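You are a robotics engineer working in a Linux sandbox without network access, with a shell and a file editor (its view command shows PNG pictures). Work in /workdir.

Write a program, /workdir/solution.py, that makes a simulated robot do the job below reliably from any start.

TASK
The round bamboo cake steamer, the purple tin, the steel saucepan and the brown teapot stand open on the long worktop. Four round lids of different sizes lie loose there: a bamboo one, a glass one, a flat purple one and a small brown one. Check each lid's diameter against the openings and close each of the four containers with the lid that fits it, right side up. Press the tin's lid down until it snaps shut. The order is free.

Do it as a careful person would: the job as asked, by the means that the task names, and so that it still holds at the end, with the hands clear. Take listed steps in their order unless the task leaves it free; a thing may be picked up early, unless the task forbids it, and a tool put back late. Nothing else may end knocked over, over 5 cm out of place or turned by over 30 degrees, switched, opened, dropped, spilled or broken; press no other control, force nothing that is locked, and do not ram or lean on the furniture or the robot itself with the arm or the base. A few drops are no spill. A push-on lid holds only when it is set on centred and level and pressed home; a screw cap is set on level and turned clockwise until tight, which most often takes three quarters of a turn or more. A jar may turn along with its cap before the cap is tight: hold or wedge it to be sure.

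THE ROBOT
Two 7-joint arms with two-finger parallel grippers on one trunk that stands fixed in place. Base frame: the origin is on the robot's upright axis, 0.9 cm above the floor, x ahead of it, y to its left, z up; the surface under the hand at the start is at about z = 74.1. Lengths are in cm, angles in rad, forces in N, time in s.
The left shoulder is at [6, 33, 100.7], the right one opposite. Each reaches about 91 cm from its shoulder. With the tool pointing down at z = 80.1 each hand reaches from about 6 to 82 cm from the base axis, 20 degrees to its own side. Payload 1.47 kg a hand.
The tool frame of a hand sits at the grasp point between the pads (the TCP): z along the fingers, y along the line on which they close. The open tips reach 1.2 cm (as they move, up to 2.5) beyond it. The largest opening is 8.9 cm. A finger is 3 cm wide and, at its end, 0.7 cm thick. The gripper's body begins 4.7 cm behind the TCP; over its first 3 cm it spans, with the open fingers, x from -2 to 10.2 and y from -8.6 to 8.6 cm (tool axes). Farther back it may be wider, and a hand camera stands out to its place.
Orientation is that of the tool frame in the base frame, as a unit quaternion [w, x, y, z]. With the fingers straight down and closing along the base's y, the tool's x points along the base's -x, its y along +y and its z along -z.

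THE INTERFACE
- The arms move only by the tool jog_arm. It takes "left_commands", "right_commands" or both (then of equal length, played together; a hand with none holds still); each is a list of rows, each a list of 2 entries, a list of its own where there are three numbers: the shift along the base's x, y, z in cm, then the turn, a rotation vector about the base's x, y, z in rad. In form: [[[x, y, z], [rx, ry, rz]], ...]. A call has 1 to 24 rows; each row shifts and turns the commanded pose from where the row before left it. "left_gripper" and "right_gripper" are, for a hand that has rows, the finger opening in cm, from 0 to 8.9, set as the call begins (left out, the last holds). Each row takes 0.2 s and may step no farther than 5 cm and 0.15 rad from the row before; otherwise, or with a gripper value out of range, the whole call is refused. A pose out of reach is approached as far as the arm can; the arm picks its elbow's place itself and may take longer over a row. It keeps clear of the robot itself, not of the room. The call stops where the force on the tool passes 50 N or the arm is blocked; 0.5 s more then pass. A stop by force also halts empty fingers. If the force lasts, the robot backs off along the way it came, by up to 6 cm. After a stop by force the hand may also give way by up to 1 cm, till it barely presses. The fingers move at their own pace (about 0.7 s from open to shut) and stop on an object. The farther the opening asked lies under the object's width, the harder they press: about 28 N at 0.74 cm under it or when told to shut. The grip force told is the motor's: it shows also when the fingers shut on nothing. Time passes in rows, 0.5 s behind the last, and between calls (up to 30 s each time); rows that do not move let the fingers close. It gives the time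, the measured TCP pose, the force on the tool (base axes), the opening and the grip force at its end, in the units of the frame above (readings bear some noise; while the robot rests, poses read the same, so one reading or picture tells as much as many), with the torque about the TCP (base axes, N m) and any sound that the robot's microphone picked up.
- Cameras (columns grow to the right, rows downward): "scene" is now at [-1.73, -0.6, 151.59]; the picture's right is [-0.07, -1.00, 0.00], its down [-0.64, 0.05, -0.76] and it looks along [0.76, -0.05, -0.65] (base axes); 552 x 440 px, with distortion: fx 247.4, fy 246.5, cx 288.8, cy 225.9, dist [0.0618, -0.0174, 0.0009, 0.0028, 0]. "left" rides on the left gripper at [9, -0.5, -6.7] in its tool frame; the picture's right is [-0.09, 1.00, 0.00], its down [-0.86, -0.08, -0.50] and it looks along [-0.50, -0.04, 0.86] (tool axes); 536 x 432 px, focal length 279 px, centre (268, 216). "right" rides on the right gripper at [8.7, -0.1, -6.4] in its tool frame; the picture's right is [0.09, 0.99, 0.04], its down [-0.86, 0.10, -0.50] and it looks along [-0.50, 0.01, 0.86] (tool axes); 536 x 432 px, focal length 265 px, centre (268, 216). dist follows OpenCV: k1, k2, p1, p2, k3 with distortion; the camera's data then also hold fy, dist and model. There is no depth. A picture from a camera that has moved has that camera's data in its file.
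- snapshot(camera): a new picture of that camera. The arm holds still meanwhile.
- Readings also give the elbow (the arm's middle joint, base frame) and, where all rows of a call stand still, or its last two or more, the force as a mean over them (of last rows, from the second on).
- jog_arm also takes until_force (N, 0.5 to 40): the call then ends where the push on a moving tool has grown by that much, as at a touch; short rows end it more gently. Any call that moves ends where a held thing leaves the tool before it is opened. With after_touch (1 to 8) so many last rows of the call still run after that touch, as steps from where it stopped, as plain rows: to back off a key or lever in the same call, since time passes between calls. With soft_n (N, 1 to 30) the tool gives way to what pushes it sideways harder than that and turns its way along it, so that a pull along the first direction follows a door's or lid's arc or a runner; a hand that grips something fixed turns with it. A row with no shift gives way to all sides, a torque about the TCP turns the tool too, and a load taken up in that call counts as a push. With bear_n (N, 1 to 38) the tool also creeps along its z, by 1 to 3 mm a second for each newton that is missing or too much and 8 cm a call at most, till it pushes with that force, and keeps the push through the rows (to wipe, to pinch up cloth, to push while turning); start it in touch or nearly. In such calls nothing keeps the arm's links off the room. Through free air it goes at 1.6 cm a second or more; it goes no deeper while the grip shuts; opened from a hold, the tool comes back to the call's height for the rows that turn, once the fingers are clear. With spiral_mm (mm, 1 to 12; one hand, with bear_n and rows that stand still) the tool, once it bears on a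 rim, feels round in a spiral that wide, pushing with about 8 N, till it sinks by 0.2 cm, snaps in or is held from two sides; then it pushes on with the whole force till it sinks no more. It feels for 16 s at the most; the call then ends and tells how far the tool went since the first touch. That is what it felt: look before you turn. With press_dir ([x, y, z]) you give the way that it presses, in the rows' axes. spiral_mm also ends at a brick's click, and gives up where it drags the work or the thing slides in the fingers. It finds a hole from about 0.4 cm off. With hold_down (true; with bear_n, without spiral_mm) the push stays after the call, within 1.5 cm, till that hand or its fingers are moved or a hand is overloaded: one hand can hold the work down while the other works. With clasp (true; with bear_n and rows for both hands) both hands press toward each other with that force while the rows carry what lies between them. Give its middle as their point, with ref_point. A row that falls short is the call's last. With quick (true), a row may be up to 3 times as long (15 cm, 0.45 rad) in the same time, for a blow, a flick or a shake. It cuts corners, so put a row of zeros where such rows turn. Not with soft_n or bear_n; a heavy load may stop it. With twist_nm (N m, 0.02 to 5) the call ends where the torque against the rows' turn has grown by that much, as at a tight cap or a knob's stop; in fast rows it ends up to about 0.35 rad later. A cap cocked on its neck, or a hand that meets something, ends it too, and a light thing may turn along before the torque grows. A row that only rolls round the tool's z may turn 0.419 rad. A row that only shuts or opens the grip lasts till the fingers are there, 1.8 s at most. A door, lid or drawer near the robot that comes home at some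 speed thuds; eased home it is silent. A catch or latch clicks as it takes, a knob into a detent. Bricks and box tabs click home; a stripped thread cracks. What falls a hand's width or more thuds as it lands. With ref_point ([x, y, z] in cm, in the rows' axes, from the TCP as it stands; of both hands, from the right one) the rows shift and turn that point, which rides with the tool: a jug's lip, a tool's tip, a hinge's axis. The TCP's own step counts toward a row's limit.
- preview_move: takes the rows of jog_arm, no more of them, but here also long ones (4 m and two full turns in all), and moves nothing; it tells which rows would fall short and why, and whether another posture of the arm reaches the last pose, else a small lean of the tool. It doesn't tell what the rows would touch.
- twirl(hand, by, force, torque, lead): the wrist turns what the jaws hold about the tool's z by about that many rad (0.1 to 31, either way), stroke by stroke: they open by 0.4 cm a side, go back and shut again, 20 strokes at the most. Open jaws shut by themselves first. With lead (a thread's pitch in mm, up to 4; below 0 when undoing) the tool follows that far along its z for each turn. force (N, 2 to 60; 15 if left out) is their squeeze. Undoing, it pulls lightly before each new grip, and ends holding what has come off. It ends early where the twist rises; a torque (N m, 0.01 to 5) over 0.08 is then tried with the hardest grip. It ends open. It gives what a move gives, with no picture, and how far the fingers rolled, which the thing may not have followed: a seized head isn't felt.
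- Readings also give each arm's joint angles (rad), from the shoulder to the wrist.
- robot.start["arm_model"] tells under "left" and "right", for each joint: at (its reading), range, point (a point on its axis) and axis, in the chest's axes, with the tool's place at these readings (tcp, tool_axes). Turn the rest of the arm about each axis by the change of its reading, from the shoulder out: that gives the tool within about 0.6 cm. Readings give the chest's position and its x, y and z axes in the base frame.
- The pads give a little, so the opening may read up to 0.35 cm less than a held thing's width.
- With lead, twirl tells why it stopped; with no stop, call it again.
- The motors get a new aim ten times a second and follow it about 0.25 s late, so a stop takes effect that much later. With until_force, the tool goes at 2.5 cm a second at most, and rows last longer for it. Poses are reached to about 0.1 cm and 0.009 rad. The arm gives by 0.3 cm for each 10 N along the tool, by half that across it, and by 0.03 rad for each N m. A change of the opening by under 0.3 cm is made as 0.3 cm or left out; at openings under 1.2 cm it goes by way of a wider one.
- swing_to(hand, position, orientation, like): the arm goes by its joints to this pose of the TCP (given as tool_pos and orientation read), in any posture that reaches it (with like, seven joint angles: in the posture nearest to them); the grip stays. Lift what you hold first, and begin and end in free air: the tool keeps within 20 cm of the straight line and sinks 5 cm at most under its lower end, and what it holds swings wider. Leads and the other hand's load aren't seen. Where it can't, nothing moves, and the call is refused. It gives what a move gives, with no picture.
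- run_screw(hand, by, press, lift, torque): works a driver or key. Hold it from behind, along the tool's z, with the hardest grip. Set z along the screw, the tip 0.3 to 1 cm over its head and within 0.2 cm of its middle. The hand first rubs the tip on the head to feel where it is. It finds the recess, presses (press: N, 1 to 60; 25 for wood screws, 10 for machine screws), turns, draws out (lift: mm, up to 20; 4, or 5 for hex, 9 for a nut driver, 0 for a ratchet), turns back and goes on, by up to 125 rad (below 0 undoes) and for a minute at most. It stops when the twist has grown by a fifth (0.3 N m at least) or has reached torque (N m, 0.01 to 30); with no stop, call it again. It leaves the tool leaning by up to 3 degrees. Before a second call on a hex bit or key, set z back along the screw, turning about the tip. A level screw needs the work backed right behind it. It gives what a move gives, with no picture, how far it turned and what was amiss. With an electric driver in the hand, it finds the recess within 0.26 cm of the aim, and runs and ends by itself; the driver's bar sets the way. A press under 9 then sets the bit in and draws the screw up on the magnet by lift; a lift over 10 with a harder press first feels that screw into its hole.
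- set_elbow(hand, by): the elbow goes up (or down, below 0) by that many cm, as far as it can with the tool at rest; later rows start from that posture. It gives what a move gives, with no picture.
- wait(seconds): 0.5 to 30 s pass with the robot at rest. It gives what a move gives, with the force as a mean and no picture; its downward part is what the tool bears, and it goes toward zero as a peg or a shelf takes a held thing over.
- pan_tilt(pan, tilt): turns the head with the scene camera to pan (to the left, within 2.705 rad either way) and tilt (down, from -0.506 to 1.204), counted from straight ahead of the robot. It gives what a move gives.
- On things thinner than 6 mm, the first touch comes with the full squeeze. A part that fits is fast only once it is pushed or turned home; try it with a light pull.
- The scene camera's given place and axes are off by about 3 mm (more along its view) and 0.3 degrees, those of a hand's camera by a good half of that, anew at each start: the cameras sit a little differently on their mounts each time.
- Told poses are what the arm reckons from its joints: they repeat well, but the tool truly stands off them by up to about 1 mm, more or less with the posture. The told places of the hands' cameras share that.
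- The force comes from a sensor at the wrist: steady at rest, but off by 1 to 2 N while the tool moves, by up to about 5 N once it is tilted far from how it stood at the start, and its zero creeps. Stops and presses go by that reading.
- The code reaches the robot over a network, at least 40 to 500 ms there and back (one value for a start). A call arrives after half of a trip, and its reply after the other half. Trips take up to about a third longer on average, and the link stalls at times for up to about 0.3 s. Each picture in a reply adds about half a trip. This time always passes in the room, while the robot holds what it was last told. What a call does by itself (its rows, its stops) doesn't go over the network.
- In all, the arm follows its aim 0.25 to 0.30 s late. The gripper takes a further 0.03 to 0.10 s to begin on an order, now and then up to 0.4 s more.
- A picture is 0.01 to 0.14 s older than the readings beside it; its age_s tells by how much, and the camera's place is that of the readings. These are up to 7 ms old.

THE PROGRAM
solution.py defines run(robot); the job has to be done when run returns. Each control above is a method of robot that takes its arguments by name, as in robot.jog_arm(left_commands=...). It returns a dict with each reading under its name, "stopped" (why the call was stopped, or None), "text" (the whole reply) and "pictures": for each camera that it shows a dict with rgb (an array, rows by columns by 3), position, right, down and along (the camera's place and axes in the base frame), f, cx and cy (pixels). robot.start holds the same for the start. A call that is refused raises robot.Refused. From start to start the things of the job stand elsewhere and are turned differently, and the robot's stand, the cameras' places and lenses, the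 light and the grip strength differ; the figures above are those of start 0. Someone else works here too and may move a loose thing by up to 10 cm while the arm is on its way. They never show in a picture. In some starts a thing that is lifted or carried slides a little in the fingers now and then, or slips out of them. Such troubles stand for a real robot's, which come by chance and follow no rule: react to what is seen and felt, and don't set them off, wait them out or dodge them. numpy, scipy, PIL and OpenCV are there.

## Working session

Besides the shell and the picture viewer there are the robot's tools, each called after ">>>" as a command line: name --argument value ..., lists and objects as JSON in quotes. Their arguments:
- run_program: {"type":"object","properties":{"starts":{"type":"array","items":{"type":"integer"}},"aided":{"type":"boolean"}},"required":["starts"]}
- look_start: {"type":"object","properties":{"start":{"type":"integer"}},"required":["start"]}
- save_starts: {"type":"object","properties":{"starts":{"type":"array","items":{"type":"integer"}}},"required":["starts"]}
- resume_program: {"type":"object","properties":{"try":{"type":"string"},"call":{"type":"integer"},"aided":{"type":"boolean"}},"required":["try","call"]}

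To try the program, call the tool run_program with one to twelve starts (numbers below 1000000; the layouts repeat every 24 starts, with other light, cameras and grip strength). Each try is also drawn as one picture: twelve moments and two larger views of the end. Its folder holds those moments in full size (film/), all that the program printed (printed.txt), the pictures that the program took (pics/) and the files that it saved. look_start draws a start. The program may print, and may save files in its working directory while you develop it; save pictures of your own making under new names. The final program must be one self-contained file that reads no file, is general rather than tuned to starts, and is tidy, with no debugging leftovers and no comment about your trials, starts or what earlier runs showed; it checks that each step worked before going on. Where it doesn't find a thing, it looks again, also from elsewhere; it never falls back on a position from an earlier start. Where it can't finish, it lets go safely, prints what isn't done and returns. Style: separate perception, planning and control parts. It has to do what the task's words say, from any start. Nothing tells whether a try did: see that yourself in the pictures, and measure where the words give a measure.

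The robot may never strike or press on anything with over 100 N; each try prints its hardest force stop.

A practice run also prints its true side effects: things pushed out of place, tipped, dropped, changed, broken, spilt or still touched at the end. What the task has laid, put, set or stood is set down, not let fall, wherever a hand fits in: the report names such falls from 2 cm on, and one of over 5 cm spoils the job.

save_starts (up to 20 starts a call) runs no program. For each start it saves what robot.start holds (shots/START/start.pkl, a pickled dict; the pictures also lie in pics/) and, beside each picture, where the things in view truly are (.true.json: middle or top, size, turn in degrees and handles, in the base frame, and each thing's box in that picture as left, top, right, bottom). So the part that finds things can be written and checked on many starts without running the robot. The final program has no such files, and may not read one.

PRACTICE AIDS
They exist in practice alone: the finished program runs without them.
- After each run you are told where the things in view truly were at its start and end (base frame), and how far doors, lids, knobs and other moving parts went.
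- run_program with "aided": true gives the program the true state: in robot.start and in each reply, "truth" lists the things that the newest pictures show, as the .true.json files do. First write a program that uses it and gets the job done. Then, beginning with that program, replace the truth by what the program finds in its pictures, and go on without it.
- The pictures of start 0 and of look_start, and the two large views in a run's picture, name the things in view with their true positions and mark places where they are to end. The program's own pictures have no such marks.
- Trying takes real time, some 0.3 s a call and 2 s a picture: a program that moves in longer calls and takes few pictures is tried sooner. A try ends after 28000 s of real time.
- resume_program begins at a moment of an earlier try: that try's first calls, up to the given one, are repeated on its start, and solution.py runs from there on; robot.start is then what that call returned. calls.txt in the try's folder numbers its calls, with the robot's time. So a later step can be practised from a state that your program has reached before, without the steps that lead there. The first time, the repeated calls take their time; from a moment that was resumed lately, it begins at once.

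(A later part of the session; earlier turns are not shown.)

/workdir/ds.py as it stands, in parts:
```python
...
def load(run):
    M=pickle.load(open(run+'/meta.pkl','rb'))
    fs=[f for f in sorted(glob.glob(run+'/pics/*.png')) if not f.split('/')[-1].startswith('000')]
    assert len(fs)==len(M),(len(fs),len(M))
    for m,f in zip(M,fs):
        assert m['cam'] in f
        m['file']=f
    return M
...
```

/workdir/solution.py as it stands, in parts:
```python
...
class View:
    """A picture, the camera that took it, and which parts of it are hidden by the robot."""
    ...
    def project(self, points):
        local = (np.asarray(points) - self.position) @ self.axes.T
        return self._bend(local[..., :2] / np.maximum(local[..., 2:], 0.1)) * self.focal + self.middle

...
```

>>> run_program --starts '[96000,96001,96002,96003,96004,96005,96006,96007,96008,96009,96010,96011]'

```text
start 96000: the program ran to its end; ended at 392 s after 274 calls; force stops 0; side effects: none; picture: runs/041_start96000/film.png
truly, at the start (base frame, cm): steamer lid middle [55.1, 33.9, 76.7], turned -89.0 degrees; bamboo steamer middle [80.0, 25.3, 77.7], turned -103.0 degrees; purple milk powder tin middle [82.3, 6.1, 82.5], turned -175.0 degrees; teapot lid middle [69.0, 7.4, 76.1], turned 9.0 degrees; teapot middle [59.5, -26.5, 80.0], turned -81.0 degrees; saucepan lid middle [55.6, -9.1, 77.0], turned -89.0 degrees; saucepan middle [87.8, -17.9, 79.0], turned -12.0 degrees; tin lid middle [53.3, 12.9, 74.7], turned -89.0 degrees
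truly, at the end (base frame, cm): steamer lid middle [80.0, 25.3, 83.0], turned 174.0 degrees; bamboo steamer middle [80.0, 25.3, 77.7], turned -103.0 degrees; purple milk powder tin middle [82.3, 6.2, 82.5], turned -175.0 degrees; teapot lid middle [59.7, -27.1, 87.0], turned -47.0 degrees; teapot middle [59.5, -26.5, 80.0], turned -81.0 degrees; saucepan lid middle [79.6, -16.3, 85.6], turned -46.0 degrees; saucepan middle [87.8, -17.9, 79.0], turned -12.0 degrees; measuring jug middle [63.3, -51.6, 81.4], turned -39.0 degrees
truly, parts that move: dish soap pump slides from 0 (shut) to 13 (open) mm: -0 at the start, -0 to -0 on the way, -0 at the end; top drawer slides from 0 (shut) to 380 (open) mm: 0 at the start, 0 to 0 on the way, 0 at the end; middle drawer slides from 0 (shut) to 380 (open) mm: 0 at the start, 0 to 0 on the way, 0 at the end; right sink cupboard door turns from 0 (shut) to 88 (open) degrees: 0 at the start, 0 to 0 on the way, 0 at the end; rice cooker heat dial turns from 210 (shut) to 0 (open) degrees: 210 at the start, 210 to 210 on the way, 210 at the end; dial turns from 0 (shut) to 355 (open) degrees: 0 at the start, 0 to 0 on the way, 0 at the end; food cupboard door turns from 0 (shut) to 88 (open) degrees: 0 at the start, 0 to 0 on the way, 0 at the end
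Closing the steamer.
The steamer (20.1 cm) is closed with the bamboo lid (20.0 cm).
Closing the saucepan.
The saucepan (17.9 cm) is closed with the glass lid (18.0 cm).
Closing the teapot.
That did not work: stopped in row 5 (right hand): the held thing left the tool; the commanded pose is now the measured one.
Closing the teapot.
The teapot (7.7 cm) is closed with the brown lid (8.6 cm).
Closing the tin.
The tin (11.7 cm) is closed with the purple lid (12.8 cm).
All four containers are closed.

start 96001: the program ran to its end; ended at 320 s after 242 calls; force stops 0; side effects: none; picture: runs/041_start96001/film.png
truly, at the start (base frame, cm): steamer lid middle [51.7, 23.7, 77.0], turned -12.0 degrees; bamboo steamer middle [72.7, 14.0, 78.0], turned -76.0 degrees; purple milk powder tin middle [74.3, -9.7, 82.8], turned -75.0 degrees; teapot lid middle [58.6, -4.8, 76.4], turned -95.0 degrees; teapot middle [43.6, -37.7, 80.3], turned -27.0 degrees; saucepan lid middle [46.4, -17.8, 77.3], turned -95.0 degrees; saucepan middle [78.0, -30.9, 79.3], turned -3.0 degrees; tin lid middle [46.4, 4.3, 75.0], turned -95.0 degrees
truly, at the end (base frame, cm): steamer lid middle [72.5, 13.9, 83.3], turned -16.0 degrees; bamboo steamer middle [72.7, 14.0, 78.0], turned -76.0 degrees; purple milk powder tin middle [74.3, -9.7, 82.8], turned -75.0 degrees; teapot lid middle [44.0, -38.0, 87.3], turned -130.0 degrees; teapot middle [43.6, -37.7, 80.3], turned -27.0 degrees; saucepan lid middle [69.6, -30.5, 86.0], turned -114.0 degrees; saucepan middle [78.0, -30.9, 79.3], turned -3.0 degrees; spray bottle trigger middle [77.8, 46.7, 96.9], turned to -0.0 degrees (shut 0.0, open 20.0); measuring jug middle [56.8, -62.4, 81.6], turned -120.0 degrees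; tin lid middle [74.3, -9.7, 90.9], turned -96.0 degrees
truly, parts that move: spray bottle trigger turns from 0 (shut) to 20 (open) degrees: -0 at the start, -0 to -0 on the way, -0 at the end; dish soap pump slides from 0 (shut) to 13 (open) mm: -0 at the start, -0 to -0 on the way, -0 at the end; top drawer slides from 0 (shut) to 380 (open) mm: 0 at the start, 0 to 0 on the way, 0 at the end; middle drawer slides from 0 (shut) to 380 (open) mm: 0 at the start, 0 to 0 on the way, 0 at the end; right sink cupboard door turns from 0 (shut) to 88 (open) degrees: 0 at the start, 0 to 0 on the way, 0 at the end; rice cooker heat dial turns from 210 (shut) to 0 (open) degrees: 210 at the start, 210 to 210 on the way, 210 at the end; dial turns from 0 (shut) to 355 (open) degrees: 0 at the start, 0 to 0 on the way, 0 at the end; food cupboard door turns from 0 (shut) to 88 (open) degrees: 0 at the start, 0 to 0 on the way, 0 at the end
Closing the steamer.
The steamer (20.0 cm) is closed with the bamboo lid (20.0 cm).
Closing the saucepan.
The saucepan (17.9 cm) is closed with the glass lid (17.9 cm).
Closing the teapot.
The teapot (7.7 cm) is closed with the brown lid (8.6 cm).
Closing the tin.
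The tin (11.6 cm) is closed with the purple lid (12.7 cm).
All four containers are closed.

start 96002: the program ran to its end; ended at 410 s after 309 calls; force stops 0; side effects: none; picture: runs/041_start96002/film.png
truly, at the start (base frame, cm): steamer lid middle [51.5, 33.4, 78.1], turned -177.0 degrees; bamboo steamer middle [75.5, 28.2, 79.1], turned -68.0 degrees; purple milk powder tin middle [79.1, 10.3, 83.9], turned -92.0 degrees; teapot lid middle [66.0, 11.3, 77.5], turned -87.0 degrees; teapot middle [57.5, -23.0, 81.4], turned -79.0 degrees; saucepan lid middle [55.0, -6.4, 78.4], turned -86.0 degrees; saucepan middle [89.6, -14.4, 80.4], turned 5.0 degrees; tin lid middle [51.6, 15.5, 76.1], turned -86.0 degrees
truly, at the end (base frame, cm): steamer lid middle [75.6, 28.2, 84.4], turned 176.0 degrees; bamboo steamer middle [75.5, 28.2, 79.1], turned -68.0 degrees; purple milk powder tin middle [79.1, 10.4, 83.9], turned -92.0 degrees; teapot lid middle [57.3, -23.3, 88.4], turned -127.0 degrees; teapot middle [57.5, -23.0, 81.4], turned -79.0 degrees; saucepan lid middle [81.1, -15.2, 87.0], turned -14.0 degrees; saucepan middle [89.5, -14.5, 80.4], turned 5.0 degrees; measuring jug middle [68.4, -45.2, 82.8], turned -32.0 degrees
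truly, parts that move: top drawer slides from 0 (shut) to 380 (open) mm: 0 at the start, 0 to 0 on the way, 0 at the end; middle drawer slides from 0 (shut) to 380 (open) mm: -0 at the start, -0 to -0 on the way, -0 at the end; right sink cupboard door turns from 0 (shut) to 88 (open) degrees: 0 at the start, 0 to 0 on the way, 0 at the end; dish soap pump slides from 0 (shut) to 13 (open) mm: -0 at the start, -0 to -0 on the way, -0 at the end; rice cooker heat dial turns from 210 (shut) to 0 (open) degrees: 210 at the start, 210 to 210 on the way, 210 at the end; dial turns from 0 (shut) to 355 (open) degrees: 0 at the start, 0 to 0 on the way, 0 at the end; food cupboard door turns from 0 (shut) to 88 (open) degrees: 0 at the start, 0 to 0 on the way, 0 at the end
Closing the steamer.
The steamer (20.1 cm) is closed with the bamboo lid (20.1 cm).
Closing the saucepan.
That did not work: the lid does not hang properly in the fingers.
Closing the saucepan.
That did not work: stopped in row 7 (right hand): the held thing left the tool; the commanded pose is now the measured one.
Closing the saucepan.
The saucepan (18.0 cm) is closed with the glass lid (18.0 cm).
Closing the teapot.
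The teapot (7.6 cm) is closed with the brown lid (8.7 cm).
Closing the tin.
The tin (11.5 cm) is closed with the purple lid (12.8 cm).
All four containers are closed.

start 96003: the program ran to its end; ended at 419 s after 257 calls; force stops 0; side effects: none; picture: runs/041_start96003/film.png
truly, at the start (base frame, cm): steamer lid middle [40.6, 48.4, 77.0], turned 5.0 degrees; bamboo steamer middle [67.9, 31.1, 78.0], turned -74.0 degrees; purple milk powder tin middle [75.7, 8.7, 82.9], turned 94.0 degrees; teapot lid middle [59.5, 12.8, 76.5], turned 176.0 degrees; teapot middle [51.0, -22.6, 80.4], turned -72.0 degrees; saucepan lid middle [49.0, -5.0, 77.4], turned -84.0 degrees; saucepan middle [85.0, -9.3, 79.3], turned -1.0 degrees; tin lid middle [44.6, 16.6, 75.1], turned -84.0 degrees
truly, at the end (base frame, cm): steamer lid middle [68.0, 31.1, 83.4], turned -2.0 degrees; bamboo steamer middle [67.9, 31.1, 78.0], turned -74.0 degrees; purple milk powder tin middle [75.6, 8.6, 82.9], turned 94.0 degrees; teapot lid middle [51.3, -22.9, 87.4], turned 148.0 degrees; teapot middle [51.0, -22.6, 80.4], turned -72.0 degrees; saucepan lid middle [76.6, -9.1, 86.0], turned -8.0 degrees; saucepan middle [85.0, -9.3, 79.3], turned -1.0 degrees; measuring jug middle [64.4, -39.3, 81.7], turned -92.0 degrees; blunt wok scraper middle [64.0, 49.6, 75.4], turned 21.0 degrees; spray bottle middle [59.0, 64.7, 88.0], turned -88.0 degrees
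truly, parts that move: spray bottle trigger turns from 0 (shut) to 20 (open) degrees: -0 at the start, -0 to -0 on the way, -0 at the end; top drawer slides from 0 (shut) to 380 (open) mm: 0 at the start, 0 to 0 on the way, 0 at the end; dish soap pump slides from 0 (shut) to 13 (open) mm: -0 at the start, -0 to -0 on the way, -0 at the end; right sink cupboard door turns from 0 (shut) to 88 (open) degrees: 0 at the start, 0 to 0 on the way, 0 at the end; rice cooker heat dial turns from 210 (shut) to 0 (open) degrees: 210 at the start, 210 to 210 on the way, 210 at the end; dial turns from 0 (shut) to 355 (open) degrees: 0 at the start, 0 to 0 on the way, 0 at the end; middle drawer slides from 0 (shut) to 380 (open) mm: 0 at the start, 0 to 0 on the way, 0 at the end; food cupboard door turns from 0 (shut) to 88 (open) degrees: 0 at the start, 0 to 0 on the way, 0 at the end
Closing the steamer.
That did not work: the bamboo lid seems to have been moved.
Closing the steamer.
The steamer (20.1 cm) is closed with the bamboo lid (19.9 cm).
Closing the saucepan.
The saucepan (18.0 cm) is closed with the glass lid (18.0 cm).
Closing the teapot.
The teapot (7.7 cm) is closed with the brown lid (8.6 cm).
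Closing the tin.
The tin (11.7 cm) is closed with the purple lid (12.8 cm).
All four containers are closed.

start 96004: the program ran to its end; ended at 459 s after 273 calls; force stops 0; side effects: none; picture: runs/041_start96004/film.png
truly, at the start (base frame, cm): steamer lid middle [51.4, 32.4, 78.5], turned 10.0 degrees; bamboo steamer middle [74.9, 16.3, 79.5], turned -97.0 degrees; purple milk powder tin middle [76.7, -5.1, 84.4], turned -93.0 degrees; teapot lid middle [64.6, -1.2, 78.0], turned 77.0 degrees; teapot middle [49.0, -35.9, 81.9], turned -77.0 degrees; saucepan lid middle [50.1, -15.8, 78.9], turned -93.0 degrees; saucepan middle [83.3, -24.9, 80.9], turned -16.0 degrees; tin lid middle [49.2, 6.3, 76.6], turned -93.0 degrees
truly, at the end (base frame, cm): steamer lid middle [74.9, 16.2, 84.9], turned -14.0 degrees; bamboo steamer middle [74.9, 16.3, 79.5], turned -97.0 degrees; purple milk powder tin middle [76.7, -5.1, 84.4], turned -93.0 degrees; teapot lid middle [49.2, -36.2, 88.9], turned 43.0 degrees; teapot middle [49.0, -35.9, 81.9], turned -77.0 degrees; saucepan lid middle [75.2, -22.7, 87.6], turned -107.0 degrees; saucepan middle [83.3, -24.9, 80.9], turned -16.0 degrees; measuring jug middle [59.7, -55.2, 83.2], turned -59.0 degrees
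truly, parts that move: spray bottle trigger turns from 0 (shut) to 20 (open) degrees: -0 at the start, -0 to -0 on the way, -0 at the end; top drawer slides from 0 (shut) to 380 (open) mm: 0 at the start, 0 to 0 on the way, 0 at the end; dish soap pump slides from 0 (shut) to 13 (open) mm: -0 at the start, -0 to -0 on the way, -0 at the end; right sink cupboard door turns from 0 (shut) to 88 (open) degrees: 0 at the start, 0 to 0 on the way, 0 at the end; rice cooker heat dial turns from 210 (shut) to 0 (open) degrees: 210 at the start, 210 to 210 on the way, 210 at the end; dial turns from 0 (shut) to 355 (open) degrees: 0 at the start, 0 to 0 on the way, 0 at the end; middle drawer slides from 0 (shut) to 380 (open) mm: 0 at the start, 0 to 0 on the way, 0 at the end; food cupboard door turns from 0 (shut) to 88 (open) degrees: 0 at the start, 0 to 0 on the way, 0 at the end
Closing the steamer.
The steamer (20.0 cm) is closed with the bamboo lid (20.1 cm).
Closing the saucepan.
The saucepan (17.9 cm) is closed with the glass lid (17.9 cm).
Closing the teapot.
That did not work: stopped in row 1 (right hand): the held thing left the tool; the commanded pose is now the measured one.
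Closing the teapot.
The teapot (7.7 cm) is closed with the brown lid (8.6 cm).
Closing the tin.
The tin (11.5 cm) is closed with the purple lid (12.7 cm).
All four containers are closed.

start 96005: the program ran to its end; ended at 364 s after 261 calls; force stops 0; side effects: none; picture: runs/041_start96005/film.png
truly, at the start (base frame, cm): steamer lid middle [50.4, 27.6, 77.9], turned -91.0 degrees; bamboo steamer middle [74.5, 16.3, 78.9], turned -88.0 degrees; purple milk powder tin middle [74.6, -6.6, 83.7], turned 152.0 degrees; teapot lid middle [60.7, -1.7, 77.3], turned -91.0 degrees; teapot middle [49.5, -36.0, 81.2], turned -103.0 degrees; saucepan lid middle [49.4, -15.4, 78.2], turned -91.0 degrees; saucepan middle [82.5, -25.2, 80.2], turned -2.0 degrees; tin lid middle [47.9, 6.6, 75.9], turned -91.0 degrees
truly, at the end (base frame, cm): steamer lid middle [74.6, 16.2, 84.2], turned 166.0 degrees; bamboo steamer middle [74.5, 16.3, 78.9], turned -88.0 degrees; purple milk powder tin middle [74.6, -6.6, 83.7], turned 152.0 degrees; teapot lid middle [49.6, -36.3, 88.2], turned -125.0 degrees; teapot middle [49.5, -36.0, 81.2], turned -103.0 degrees; saucepan lid middle [74.1, -25.0, 86.8], turned -84.0 degrees; saucepan middle [82.5, -25.2, 80.2], turned -2.0 degrees; measuring jug middle [58.1, -59.5, 82.6], turned -132.0 degrees
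truly, parts that move: top drawer slides from 0 (shut) to 380 (open) mm: 0 at the start, 0 to 0 on the way, 0 at the end; dish soap pump slides from 0 (shut) to 13 (open) mm: -0 at the start, -0 to -0 on the way, -0 at the end; middle drawer slides from 0 (shut) to 380 (open) mm: 0 at the start, 0 to 0 on the way, 0 at the end; right sink cupboard door turns from 0 (shut) to 88 (open) degrees: 0 at the start, 0 to 0 on the way, 0 at the end; spray bottle trigger turns from 0 (shut) to 20 (open) degrees: -0 at the start, -0 to -0 on the way, -0 at the end; rice cooker heat dial turns from 210 (shut) to 0 (open) degrees: 210 at the start, 210 to 210 on the way, 210 at the end; dial turns from 0 (shut) to 355 (open) degrees: 0 at the start, 0 to 0 on the way, 0 at the end; food cupboard door turns from 0 (shut) to 88 (open) degrees: 0 at the start, 0 to 0 on the way, 0 at the end
Closing the steamer.
That did not work: the bamboo lid seems to have been moved.
Closing the steamer.
The steamer (20.1 cm) is closed with the bamboo lid (20.1 cm).
Closing the saucepan.
The saucepan (18.0 cm) is closed with the glass lid (17.9 cm).
Closing the teapot.
The teapot (7.7 cm) is closed with the brown lid (8.6 cm).
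Closing the tin.
The tin (11.6 cm) is closed with the purple lid (12.8 cm).
All four containers are closed.

start 96006: the program ran to its end; ended at 379 s after 262 calls; force stops 0; side effects: none; picture: runs/041_start96006/film.png
truly, at the start (base frame, cm): steamer lid middle [46.3, 41.6, 78.3], turned 100.0 degrees; bamboo steamer middle [72.7, 23.0, 79.3], turned -77.0 degrees; purple milk powder tin middle [74.4, -1.2, 84.1], turned 5.0 degrees; teapot lid middle [61.1, 3.9, 77.7], turned -87.0 degrees; teapot middle [54.7, -29.8, 81.6], turned -101.0 degrees; saucepan lid middle [50.8, -10.6, 78.6], turned -87.0 degrees; saucepan middle [82.2, -18.5, 80.6], turned -5.0 degrees; tin lid middle [47.8, 11.3, 76.3], turned -87.0 degrees
truly, at the end (base frame, cm): steamer lid middle [72.8, 23.0, 84.6], turned -8.0 degrees; bamboo steamer middle [72.7, 23.0, 79.3], turned -77.0 degrees; purple milk powder tin middle [74.4, -1.2, 84.1], turned 5.0 degrees; teapot lid middle [54.8, -30.2, 88.6], turned -118.0 degrees; teapot middle [54.7, -29.8, 81.6], turned -101.0 degrees; saucepan lid middle [73.9, -17.9, 87.3], turned -101.0 degrees; saucepan middle [82.2, -18.5, 80.6], turned -5.0 degrees; measuring jug middle [62.6, -54.0, 83.0], turned -131.0 degrees; blunt wok scraper middle [71.4, 41.6, 76.7], turned -6.0 degrees
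truly, parts that move: dish soap pump slides from 0 (shut) to 13 (open) mm: -0 at the start, -0 to -0 on the way, -0 at the end; top drawer slides from 0 (shut) to 380 (open) mm: 0 at the start, 0 to 0 on the way, 0 at the end; right sink cupboard door turns from 0 (shut) to 88 (open) degrees: 0 at the start, 0 to 0 on the way, 0 at the end; rice cooker heat dial turns from 210 (shut) to 0 (open) degrees: 210 at the start, 210 to 210 on the way, 210 at the end; dial turns from 0 (shut) to 355 (open) degrees: 0 at the start, 0 to 0 on the way, 0 at the end; middle drawer slides from 0 (shut) to 380 (open) mm: 0 at the start, 0 to 0 on the way, 0 at the end; food cupboard door turns from 0 (shut) to 88 (open) degrees: 0 at the start, 0 to 0 on the way, 0 at the end
Closing the steamer.
That did not work: the bamboo lid seems to have been moved.
Closing the steamer.
The steamer (20.0 cm) is closed with the bamboo lid (20.0 cm).
Closing the saucepan.
The saucepan (18.0 cm) is closed with the glass lid (18.0 cm).
Closing the teapot.
The teapot (7.7 cm) is closed with the brown lid (8.6 cm).
Closing the tin.
The tin (11.5 cm) is closed with the purple lid (12.8 cm).
All four containers are closed.

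start 96007: the program ran to its end; ended at 423 s after 260 calls; force stops 0; side effects: none; picture: runs/041_start96007/film.png
truly, at the start (base frame, cm): steamer lid middle [43.7, 36.7, 78.0], turned 12.0 degrees; bamboo steamer middle [71.2, 19.4, 79.0], turned -102.0 degrees; purple milk powder tin middle [73.1, -1.1, 83.9], turned -89.0 degrees; teapot lid middle [58.1, 0.5, 77.5], turned -89.0 degrees; teapot middle [47.3, -34.6, 81.4], turned -76.0 degrees; saucepan lid middle [47.4, -13.7, 78.4], turned -89.0 degrees; saucepan middle [79.3, -22.3, 80.3], turned -2.0 degrees; tin lid middle [44.9, 8.2, 76.1], turned -89.0 degrees
truly, at the end (base frame, cm): steamer lid middle [71.3, 19.3, 84.4], turned -12.0 degrees; bamboo steamer middle [71.2, 19.4, 79.0], turned -102.0 degrees; purple milk powder tin middle [73.1, -1.1, 83.9], turned -89.0 degrees; teapot lid middle [47.6, -35.0, 88.4], turned -132.0 degrees; teapot middle [47.3, -34.6, 81.4], turned -76.0 degrees; saucepan lid middle [70.9, -22.1, 87.0], turned -104.0 degrees; saucepan middle [79.3, -22.3, 80.3], turned -2.0 degrees; measuring jug middle [54.6, -57.9, 82.7], turned -130.0 degrees; spray bottle middle [72.2, 51.6, 88.9], turned -142.0 degrees; blunt wok scraper middle [72.4, 35.6, 76.4], turned -8.0 degrees
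truly, parts that move: dish soap pump slides from 0 (shut) to 13 (open) mm: -0 at the start, -0 to -0 on the way, -0 at the end; top drawer slides from 0 (shut) to 380 (open) mm: 0 at the start, 0 to 0 on the way, 0 at the end; right sink cupboard door turns from 0 (shut) to 88 (open) degrees: 0 at the start, 0 to 0 on the way, 0 at the end; middle drawer slides from 0 (shut) to 380 (open) mm: 0 at the start, 0 to 0 on the way, 0 at the end; rice cooker heat dial turns from 210 (shut) to 0 (open) degrees: 210 at the start, 210 to 210 on the way, 210 at the end; dial turns from 0 (shut) to 355 (open) degrees: 0 at the start, 0 to 0 on the way, 0 at the end; food cupboard door turns from 0 (shut) to 88 (open) degrees: 0 at the start, 0 to 0 on the way, 0 at the end
Closing the steamer.
That did not work: the bamboo lid seems to have been moved.
Closing the steamer.
The steamer (20.0 cm) is closed with the bamboo lid (20.1 cm).
Closing the saucepan.
The saucepan (17.9 cm) is closed with the glass lid (18.0 cm).
Closing the teapot.
The teapot (7.6 cm) is closed with the brown lid (8.6 cm).
Closing the tin.
The tin (11.6 cm) is closed with the purple lid (12.8 cm).
All four containers are closed.

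start 96008: the program ran to its end; ended at 389 s after 242 calls; force stops 0; side effects: none; picture: runs/041_start96008/film.png
truly, at the start (base frame, cm): steamer lid middle [52.1, 42.9, 76.8], turned 7.0 degrees; bamboo steamer middle [76.7, 26.0, 77.8], turned 17.0 degrees; purple milk powder tin middle [80.6, 6.3, 82.6], turned -88.0 degrees; teapot lid middle [65.5, 7.7, 76.2], turned -88.0 degrees; teapot middle [55.6, -25.4, 80.2], turned -103.0 degrees; saucepan lid middle [55.1, -6.7, 77.2], turned -88.0 degrees; saucepan middle [87.6, -14.1, 79.1], turned -7.0 degrees; tin lid middle [52.2, 15.2, 74.8], turned -88.0 degrees
truly, at the end (base frame, cm): steamer lid middle [76.9, 26.1, 83.1], turned -6.0 degrees; bamboo steamer middle [76.7, 26.0, 77.8], turned 17.0 degrees; purple milk powder tin middle [80.6, 6.2, 82.6], turned -88.0 degrees; teapot lid middle [55.7, -25.6, 87.1], turned -114.0 degrees; teapot middle [55.6, -25.4, 80.2], turned -103.0 degrees; saucepan lid middle [79.2, -13.2, 85.8], turned -69.0 degrees; saucepan middle [87.6, -14.1, 79.1], turned -7.0 degrees; measuring jug middle [57.9, -46.3, 81.5], turned -139.0 degrees
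truly, parts that move: spray bottle trigger turns from 0 (shut) to 20 (open) degrees: -0 at the start, -0 to -0 on the way, -0 at the end; dish soap pump slides from 0 (shut) to 13 (open) mm: -0 at the start, -0 to -0 on the way, -0 at the end; top drawer slides from 0 (shut) to 380 (open) mm: 0 at the start, 0 to 0 on the way, 0 at the end; right sink cupboard door turns from 0 (shut) to 88 (open) degrees: 0 at the start, 0 to 0 on the way, 0 at the end; middle drawer slides from 0 (shut) to 380 (open) mm: 0 at the start, 0 to 0 on the way, 0 at the end; rice cooker heat dial turns from 210 (shut) to 0 (open) degrees: 210 at the start, 210 to 210 on the way, 210 at the end; dial turns from 0 (shut) to 355 (open) degrees: 0 at the start, 0 to 0 on the way, 0 at the end; food cupboard door turns from 0 (shut) to 88 (open) degrees: 0 at the start, 0 to 0 on the way, 0 at the end
Closing the steamer.
The steamer (20.0 cm) is closed with the bamboo lid (20.0 cm).
Closing the saucepan.
The saucepan (17.9 cm) is closed with the glass lid (18.0 cm).
Closing the teapot.
The teapot (7.7 cm) is closed with the brown lid (8.6 cm).
Closing the tin.
The tin (11.6 cm) is closed with the purple lid (12.8 cm).
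All four containers are closed.

start 96009: the program ran to its end; ended at 390 s after 239 calls; force stops 0; side effects: none; picture: runs/041_start96009/film.png
truly, at the start (base frame, cm): steamer lid middle [47.0, 37.8, 78.4], turned 76.0 degrees; bamboo steamer middle [74.9, 21.6, 79.4], turned -74.0 degrees; purple milk powder tin middle [78.5, 3.1, 84.2], turned -173.0 degrees; teapot lid middle [64.0, 1.5, 77.8], turned -85.0 degrees; teapot middle [56.5, -32.9, 81.8], turned -67.0 degrees; saucepan lid middle [54.3, -13.4, 78.7], turned -85.0 degrees; saucepan middle [87.2, -21.0, 80.7], turned -3.0 degrees; tin lid middle [50.4, 8.4, 76.4], turned -85.0 degrees
truly, at the end (base frame, cm): steamer lid middle [75.0, 21.6, 84.7], turned -9.0 degrees; bamboo steamer middle [74.9, 21.6, 79.4], turned -74.0 degrees; purple milk powder tin middle [78.4, 3.1, 84.2], turned -173.0 degrees; teapot lid middle [56.6, -32.9, 88.7], turned -135.0 degrees; teapot middle [56.4, -32.9, 81.8], turned -66.0 degrees; saucepan lid middle [78.8, -20.5, 87.3], turned -45.0 degrees; saucepan middle [87.2, -21.0, 80.7], turned -3.0 degrees; measuring jug middle [64.2, -55.4, 83.1], turned -93.0 degrees; spray bottle trigger middle [74.0, 61.7, 98.3], turned to -0.0 degrees (shut 0.0, open 20.0)
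truly, parts that move: spray bottle trigger turns from 0 (shut) to 20 (open) degrees: -0 at the start, -0 to -0 on the way, -0 at the end; dish soap pump slides from 0 (shut) to 13 (open) mm: -0 at the start, -0 to -0 on the way, -0 at the end; top drawer slides from 0 (shut) to 380 (open) mm: 0 at the start, 0 to 0 on the way, 0 at the end; right sink cupboard door turns from 0 (shut) to 88 (open) degrees: 0 at the start, 0 to 0 on the way, 0 at the end; rice cooker heat dial turns from 210 (shut) to 0 (open) degrees: 210 at the start, 210 to 210 on the way, 210 at the end; dial turns from 0 (shut) to 355 (open) degrees: 0 at the start, 0 to 0 on the way, 0 at the end; middle drawer slides from 0 (shut) to 380 (open) mm: 0 at the start, 0 to 0 on the way, 0 at the end; food cupboard door turns from 0 (shut) to 88 (open) degrees: 0 at the start, 0 to 0 on the way, 0 at the end
Closing the steamer.
The steamer (20.1 cm) is closed with the bamboo lid (20.1 cm).
Closing the saucepan.
The saucepan (17.9 cm) is closed with the glass lid (18.0 cm).
Closing the teapot.
The teapot (7.7 cm) is closed with the brown lid (8.6 cm).
Closing the tin.
The tin (11.6 cm) is closed with the purple lid (12.8 cm).
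All four containers are closed.

start 96010: the program ran to its end; ended at 296 s after 242 calls; force stops 0; side effects: none; picture: runs/041_start96010/film.png
truly, at the start (base frame, cm): steamer lid middle [54.2, 35.5, 76.6], turned 123.0 degrees; bamboo steamer middle [79.5, 14.1, 77.6], turned -83.0 degrees; purple milk powder tin middle [78.2, -4.2, 82.5], turned -17.0 degrees; teapot lid middle [64.7, -3.8, 76.1], turned -94.0 degrees; teapot middle [46.2, -44.3, 80.0], turned -95.0 degrees; saucepan lid middle [52.8, -17.0, 77.0], turned -94.0 degrees; saucepan middle [85.4, -27.2, 78.9], turned -13.0 degrees; tin lid middle [52.2, 5.0, 74.7], turned -94.0 degrees
truly, at the end (base frame, cm): steamer lid middle [79.5, 14.0, 83.0], turned 165.0 degrees; bamboo steamer middle [79.5, 14.1, 77.6], turned -83.0 degrees; purple milk powder tin middle [78.2, -4.2, 82.5], turned -17.0 degrees; teapot lid middle [46.3, -44.4, 87.0], turned -162.0 degrees; teapot middle [46.2, -44.3, 80.0], turned -96.0 degrees; saucepan lid middle [77.2, -25.2, 85.6], turned -106.0 degrees; saucepan middle [85.4, -27.2, 78.9], turned -13.0 degrees; measuring jug middle [63.3, -58.9, 81.3], turned -82.0 degrees
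truly, parts that move: spray bottle trigger turns from 0 (shut) to 20 (open) degrees: -0 at the start, -0 to -0 on the way, -0 at the end; top drawer slides from 0 (shut) to 380 (open) mm: 0 at the start, 0 to 0 on the way, 0 at the end; right sink cupboard door turns from 0 (shut) to 88 (open) degrees: 0 at the start, 0 to 0 on the way, 0 at the end; rice cooker heat dial turns from 210 (shut) to 0 (open) degrees: 210 at the start, 210 to 210 on the way, 210 at the end; dial turns from 0 (shut) to 355 (open) degrees: 0 at the start, 0 to 0 on the way, 0 at the end; middle drawer slides from 0 (shut) to 380 (open) mm: 0 at the start, 0 to 0 on the way, 0 at the end; food cupboard door turns from 0 (shut) to 88 (open) degrees: 0 at the start, 0 to 0 on the way, 0 at the end
Closing the steamer.
The steamer (20.0 cm) is closed with the bamboo lid (20.0 cm).
Closing the saucepan.
The saucepan (17.9 cm) is closed with the glass lid (18.0 cm).
Closing the teapot.
The teapot (7.7 cm) is closed with the brown lid (8.6 cm).
Closing the tin.
The tin (11.6 cm) is closed with the purple lid (12.8 cm).
All four containers are closed.

start 96011: the program ran to its end; ended at 351 s after 262 calls; force stops 0; side effects: none; picture: runs/041_start96011/film.png
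truly, at the start (base frame, cm): steamer lid middle [53.7, 34.4, 77.9], turned 130.0 degrees; bamboo steamer middle [78.0, 15.2, 78.9], turned -104.0 degrees; purple milk powder tin middle [81.2, -2.2, 83.7], turned 174.0 degrees; teapot lid middle [66.7, -0.7, 77.3], turned -179.0 degrees; teapot middle [53.3, -36.8, 81.3], turned -111.0 degrees; saucepan lid middle [52.3, -15.9, 78.2], turned -94.0 degrees; saucepan middle [85.7, -25.9, 80.2], turned -7.0 degrees; tin lid middle [51.8, 6.2, 75.9], turned -94.0 degrees
truly, at the end (base frame, cm): steamer lid middle [78.1, 15.2, 84.2], turned 166.0 degrees; bamboo steamer middle [78.0, 15.2, 78.9], turned -104.0 degrees; purple milk powder tin middle [81.2, -2.2, 83.7], turned 174.0 degrees; teapot lid middle [53.3, -37.2, 88.2], turned 129.0 degrees; teapot middle [53.3, -36.8, 81.3], turned -111.0 degrees; saucepan lid middle [77.4, -24.9, 86.8], turned -108.0 degrees; saucepan middle [85.7, -25.9, 80.2], turned -7.0 degrees; spray bottle trigger middle [74.6, 49.9, 97.8], turned to -0.0 degrees (shut 0.0, open 20.0); measuring jug middle [55.7, -60.0, 82.6], turned -123.0 degrees
truly, parts that move: spray bottle trigger turns from 0 (shut) to 20 (open) degrees: -0 at the start, -0 to -0 on the way, -0 at the end; dish soap pump slides from 0 (shut) to 13 (open) mm: -0 at the start, -0 to -0 on the way, -0 at the end; top drawer slides from 0 (shut) to 380 (open) mm: 0 at the start, 0 to 0 on the way, 0 at the end; right sink cupboard door turns from 0 (shut) to 88 (open) degrees: 0 at the start, 0 to 0 on the way, 0 at the end; rice cooker heat dial turns from 210 (shut) to 0 (open) degrees: 210 at the start, 210 to 210 on the way, 210 at the end; dial turns from 0 (shut) to 355 (open) degrees: 0 at the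 start, 0 to 0 on the way, 0 at the end; middle drawer slides from 0 (shut) to 380 (open) mm: 0 at the start, 0 to 0 on the way, 0 at the end; food cupboard door turns from 0 (shut) to 88 (open) degrees: 0 at the start, 0 to 0 on the way, 0 at the end
Closing the steamer.
The steamer (20.1 cm) is closed with the bamboo lid (20.0 cm).
Closing the saucepan.
The saucepan (17.9 cm) is closed with the glass lid (18.0 cm).
Closing the teapot.
That did not work: the brown lid seems to have been moved.
Closing the teapot.
The teapot (7.7 cm) is closed with the brown lid (8.6 cm).
Closing the tin.
The tin (11.7 cm) is closed with the purple lid (12.8 cm).
All four containers are closed.
```

```bash
cd /workdir && cp solution.py final_v4.py && OMP_NUM_THREADS=1 python - <<'E'
import glob,json,re
import numpy as np
from PIL import Image
exec(open('/workdir/solution.py').read())
T={96000:(82.3,6.2,82.5),96001:(74.3,-9.7,82.8),96002:(79.1,10.4,83.9),96003:(75.6,8.6,82.9),96004:(76.7,-5.1,84.4),96005:(74.6,-6.6,83.7),96006:(74.4,-1.2,84.1),96007:(73.1,-1.1,83.9),96008:(80.6,6.2,82.6),96009:(78.4,3.1,84.2),96010:(78.2,-4.2,82.5),96011:(81.2,-2.2,83.7),48002:(79.2,10.3,83.9)}
M=Image.new('RGB',(1500,5*260))
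for i,(s,t) in enumerate(T.items()):
    f=sorted(glob.glob(f'runs/04[01]_start{s}/pics/*scene.png'))[-1]
    p=json.load(open(f[:-4]+'.json')); im=Image.open(f).convert('RGB'); p['rgb']=np.array(im)
    u,v=View('scene',p).project(np.array([t[0]-8,t[1]-4,t[2]]))
    M.paste(im.crop((int(u-125),int(v-65),int(u+125),int(v+65))).resize((500,260),Image.LANCZOS),(500*(i%3),260*(i//3)))
M.save('v/end041.png')
E
cat src/40_planning.py
```

```text
# ------------------------------------------------------------------ planning

LONGEST_STRETCH = 63.6
TRAVEL_HEIGHT = 25.0            # of an empty hand above the worktop, clear of the tin
LIFT = 3.8                      # how high a lid is held above its place, or above its seat
HEADROOM = 3.0                  # between a carried lid and what it passes over
CAMERA_DOWN = 30 * DEG          # the hand's tilt at which its camera looks straight down
PINCH_TILT = 15 * DEG           # keeps the wrist bent, and so away from its singular posture
CLASP_TILT = 45 * DEG
CLASP_GAP = 1.2                 # between each hand and a flat lid before they close in
PARKED = {hand: Pose(np.array([44.0, 35.0 * SIDE[hand], 112.0]), 0.0, CAMERA_DOWN) for hand in HANDS}
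LOOKOUTS = [PARKED] + [{hand: Pose(np.array([x, y * SIDE[hand], z]), 0.0, CAMERA_DOWN) for hand in HANDS}
                       for x, y, z in ((62.0, 18.0, 112.0), (46.0, 16.0, 110.0), (64.0, 34.0, 114.0))]
# Where a lid is tried in its seat, one after the other, and how far it may then seem to stay above it.
SEAT_TRIES = [(np.zeros(3), 0.35), *((0.3 * heading(angle * DEG), 0.35) for angle in (0, 180, 90, 270)),
              (np.zeros(3), 0.6)]


def match_lids(lids, containers):
    """For each kind of container, the lid whose diameter just covers its opening."""
    overlaps = 2 * np.add.outer([-container.radius for container in containers], [lid.radius for lid in lids])
    rows, columns = linear_sum_assignment(np.minimum(np.abs(overlaps - 0.6), 3) ** 2)
    return {containers[i].kind: lids[j] for i, j in zip(rows, columns) if -0.9 < overlaps[i, j] < 2.0}


def cylinders(things):
    """The room that the things take up, as upright cylinders (x, y, radius, top)."""
    parts = []
    for thing in things:
        radius, height = thing.kind.body
        shapes = [(0.0, radius, height)] + [(0.0, 2.2, height + 2.7)] * bool(thing.kind.handle)
        shapes += [(end * distance, radius, top) for distance, radius, _, top in thing.kind.arms for end in (-1, 1)]
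        for distance, radius, top in thing.scale * np.array(shapes):
            parts.append([*(thing.foot + distance * heading(thing.turn))[:2], radius, thing.foot[2] + top])
    return np.array(parts).reshape(-1, 4)


def gaps(lid, obstacles):
    """The level gap between the lid's edge and each of the cylinders."""
    return np.linalg.norm(obstacles[:, :2] - lid.centre[:2], axis=1) - obstacles[:, 2] - lid.radius


def clearance(pose, opening, obstacles):
    """How near the hand or its wrist comes to any of the cylinders."""
    balls = np.vstack([hand_balls(opening), [(WRIST[0], y, WRIST[2], 6.0) for y in (-6.0, 0.0, 6.0)]])
    centres = pose.to_base(balls[:, :3])[:, None]
    beside = np.linalg.norm(centres[..., :2] - obstacles[:, :2], axis=2) - obstacles[:, 2]
    above = centres[..., 2] - obstacles[:, 3]
    return np.min(np.hypot(np.maximum(beside, 0), np.maximum(above, 0)) - balls[:, 3:], initial=99.0)


@dataclass(frozen=True)
class Grasp:
    """A way to take a lid: one hand pinches its handle, or two shut hands clasp its edge."""
    hands: tuple
    yaw: float
    tilt: float

    def poses(self, lid, above=0.0):
        foot, handle = lid.foot + above * UP, lid.kind.handle
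        if handle:
            behind = handle.tip_behind * (45 * DEG - self.tilt) / (45 * DEG - PINCH_TILT)
            tips = foot + lid.scale * handle.tip_height * UP - behind * heading(self.yaw)
            return {self.hands[0]: Pose(foot, self.yaw, self.tilt).placing(lowest_tip(handle.width), tips)}
        to_left = (lid.radius + CLASP_GAP) * heading(self.yaw + np.pi / 2)
        return {hand: Pose(foot, self.yaw - side * 12 * DEG, self.tilt, -side * 20 * DEG)
                .placing(lowest_tip(0.0) + [0.0, side * FINGER_THICKNESS, 0.0], foot + side * to_left)
                for hand, side in SIDE.items()}

    def turned(self, by):
        return replace(self, yaw=self.yaw + by)

    def aligned(self, lid):
        """The nearest grasp whose fingers lie along the lid's loop, if it has one."""
        is_loop = lid.kind.handle and lid.kind.handle.is_loop
        return self.turned((lid.turn - self.yaw + np.pi / 2) % np.pi - np.pi / 2) if is_loop else self

    def turned_to(self, container):
        """The same hold, turned the way in which the arms reach the container best."""
        return replace(self, yaw=bearing(self.hands[0], container.centre)) if len(self.hands) == 1 else self

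    def slack(self, lid, top):
        """How much farther the arms could stretch, from the lid up to this height."""
        return LONGEST_STRETCH - max(stretch(hand, each) for hand, pose in self.poses(lid).items()
                                     for each in (pose, pose.at_height(top)))

    def room(self, lid, obstacles):
        return min(clearance(pose, lid.kind.opening, obstacles) for pose in self.poses(lid).values())


def possible_grasps(lid):
    """Grasps for the lid, each with how awkward it is for the arms."""
    if not lid.kind.handle:
        for turn, lean in product(range(-30, 31, 10), (0, 4, 8, 12)):
            yield Grasp(HANDS, turn * DEG, CLASP_TILT + lean * DEG), (3 * abs(turn) + 4 * lean) * DEG
        return
    for hand, lean in product(HANDS, range(0, 36, 5)):
        ahead = bearing(hand, lid.centre)
        turns = np.arange(-90, 91, 7.5) * DEG
        if lid.kind.handle.is_loop:
            turns = (lid.turn - ahead) % np.pi - np.array([0, np.pi])
        for turn in turns[np.abs(turns) < 105 * DEG]:
            yield Grasp((hand,), ahead + turn, PINCH_TILT + lean * DEG), abs(turn) + 4 * lean * DEG


def choose_grasp(lid, container, obstacles):
    """The easiest grasp that keeps clear of the other things and also reaches the container."""
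    top = container.foot[2] + TRAVEL_HEIGHT
    options = []
    for grasp, awkwardness in possible_grasps(lid):
        slack = min(grasp.slack(lid, top), grasp.turned_to(container).slack(lid.seated_on(container), top))
        room = grasp.room(lid, obstacles)
        way = sum(level_distance(SHOULDER[grasp.hands[0]], thing.centre) for thing in (lid, container))
        if slack > 0 and room > 0:
            options.append((awkwardness + 0.1 * way + 0.4 * max(2.0 - slack, 0) + max(2.5 - room, 0) ** 2, grasp))
    if not options:
        raise StepFailed("no hand has the room and the reach for it")
    return min(options, key=lambda option: option[0])[1]


def way_out(lid, obstacles):
    """The shortest level shift that takes the lid out from under whatever overhangs it."""
    tall = obstacles[obstacles[:, 3] > lid.foot[2] + 6.8]
    low = obstacles[obstacles[:, 3] > lid.foot[2] + 2.5]

    def gap(shift, parts):
        return np.min(gaps(lid.shifted(shift), parts), initial=99.0)

    def cost(shift):
        crowding = max(1.3 - gap(shift, tall), 0) + max(min(gap(0.0, low), 0.5) - gap(shift, low), 0)
        return 10 * crowding + np.linalg.norm(shift) + 0.7 * max(-shift[0], 0)

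    return min((length * heading(angle) for length in np.arange(0, 12.1, 0.5) for angle in AROUND[::4]), key=cost)


def free_place(grasp, lid, obstacles):
    """The nearest station on the lid's level where there is room for it and for the hands."""
    turns = np.array([0, 30, -30, 60, -60] if lid.kind.handle else [0]) * DEG
    for length, angle, turn in product(np.arange(0, 15.1, 0.5), AROUND[::4], turns):
        place = lid.shifted(length * heading(angle))
        turned = grasp.turned_to(place).turned(turn)
        if (place.centre[0] > lid.centre[0] - 2.0 and np.all(gaps(place, obstacles) > 0.7)
                and turned.room(place, obstacles) > 0.5):
            return turned, place
    raise StepFailed("there is no free place for the lid")


def route(grasp, lid, container, obstacles):
    """Stations, each a grasp with the lid in it, from above the lid's place to over the container.

    The lid climbs late and no higher than it must, so that it cannot fall far. Two hands climb along a slope.
    """
    shift, turn = level(container.centre - lid.centre), grasp.turned_to(container).yaw - grasp.yaw
    room = min(grasp.room(lid, obstacles), 2.5)

    def station(share, rise):
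        return grasp.turned(share * turn), lid.shifted(share * shift + rise * UP)

    def is_clear(turned, carried):
        tops = obstacles[gaps(carried, obstacles) < 1.2, 3]
        return np.all(tops + HEADROOM < carried.foot[2] + 0.25) and turned.room(carried, obstacles) >= room

    shares = np.linspace(0, 1, 25)
    needed = [next(rise for rise in count(LIFT, 0.5) if is_clear(*station(share, rise))) for share in shares]
    rises = np.maximum.accumulate(maximum_filter1d(needed, 3))
    climb = np.argmax(shares * (rises[-1] - rises))
    low = [station(share, rises[climb]) for share in ((0.0, shares[climb]) if lid.kind.handle else (0.0,))]
    return low + [station(share, rises[-1]) for share in (shares[climb], 1.0)]


def within_reach(hand, pose):
    """The pose, with the hand leaning farther if the arm cannot reach it otherwise."""
    while stretch(hand, pose) > LONGEST_STRETCH + 0.5 and pose.tilt < 70 * DEG:
        pose = replace(pose, tilt=pose.tilt + 2 * DEG)
    return pose


def reaching(hand, tips, least_tilt):
    """The pose with the shut finger tips at this place that leans no more than the arm's reach demands."""
    for tilt in np.arange(least_tilt, 66 * DEG, 3 * DEG):
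        pose = Pose(tips, bearing(hand, tips), tilt).placing(lowest_tip(0.0), tips)
        if stretch(hand, pose) < LONGEST_STRETCH - 1.0:
            return pose
    raise StepFailed("it is out of reach")


def nearer_hand(thing):
    return "left" if thing.centre[1] > 0 else "right"


def inspection_poses(hand, lid):
    """Two poses above a lid from which the hand's camera sees how it leans."""
    ahead = heading(bearing(hand, lid.centre))
    return [reaching(hand, lid.centre + height * UP - back * ahead, CAMERA_DOWN)
            for height, back in ((11.0, 1.0), (14.0, 11.0))]
```

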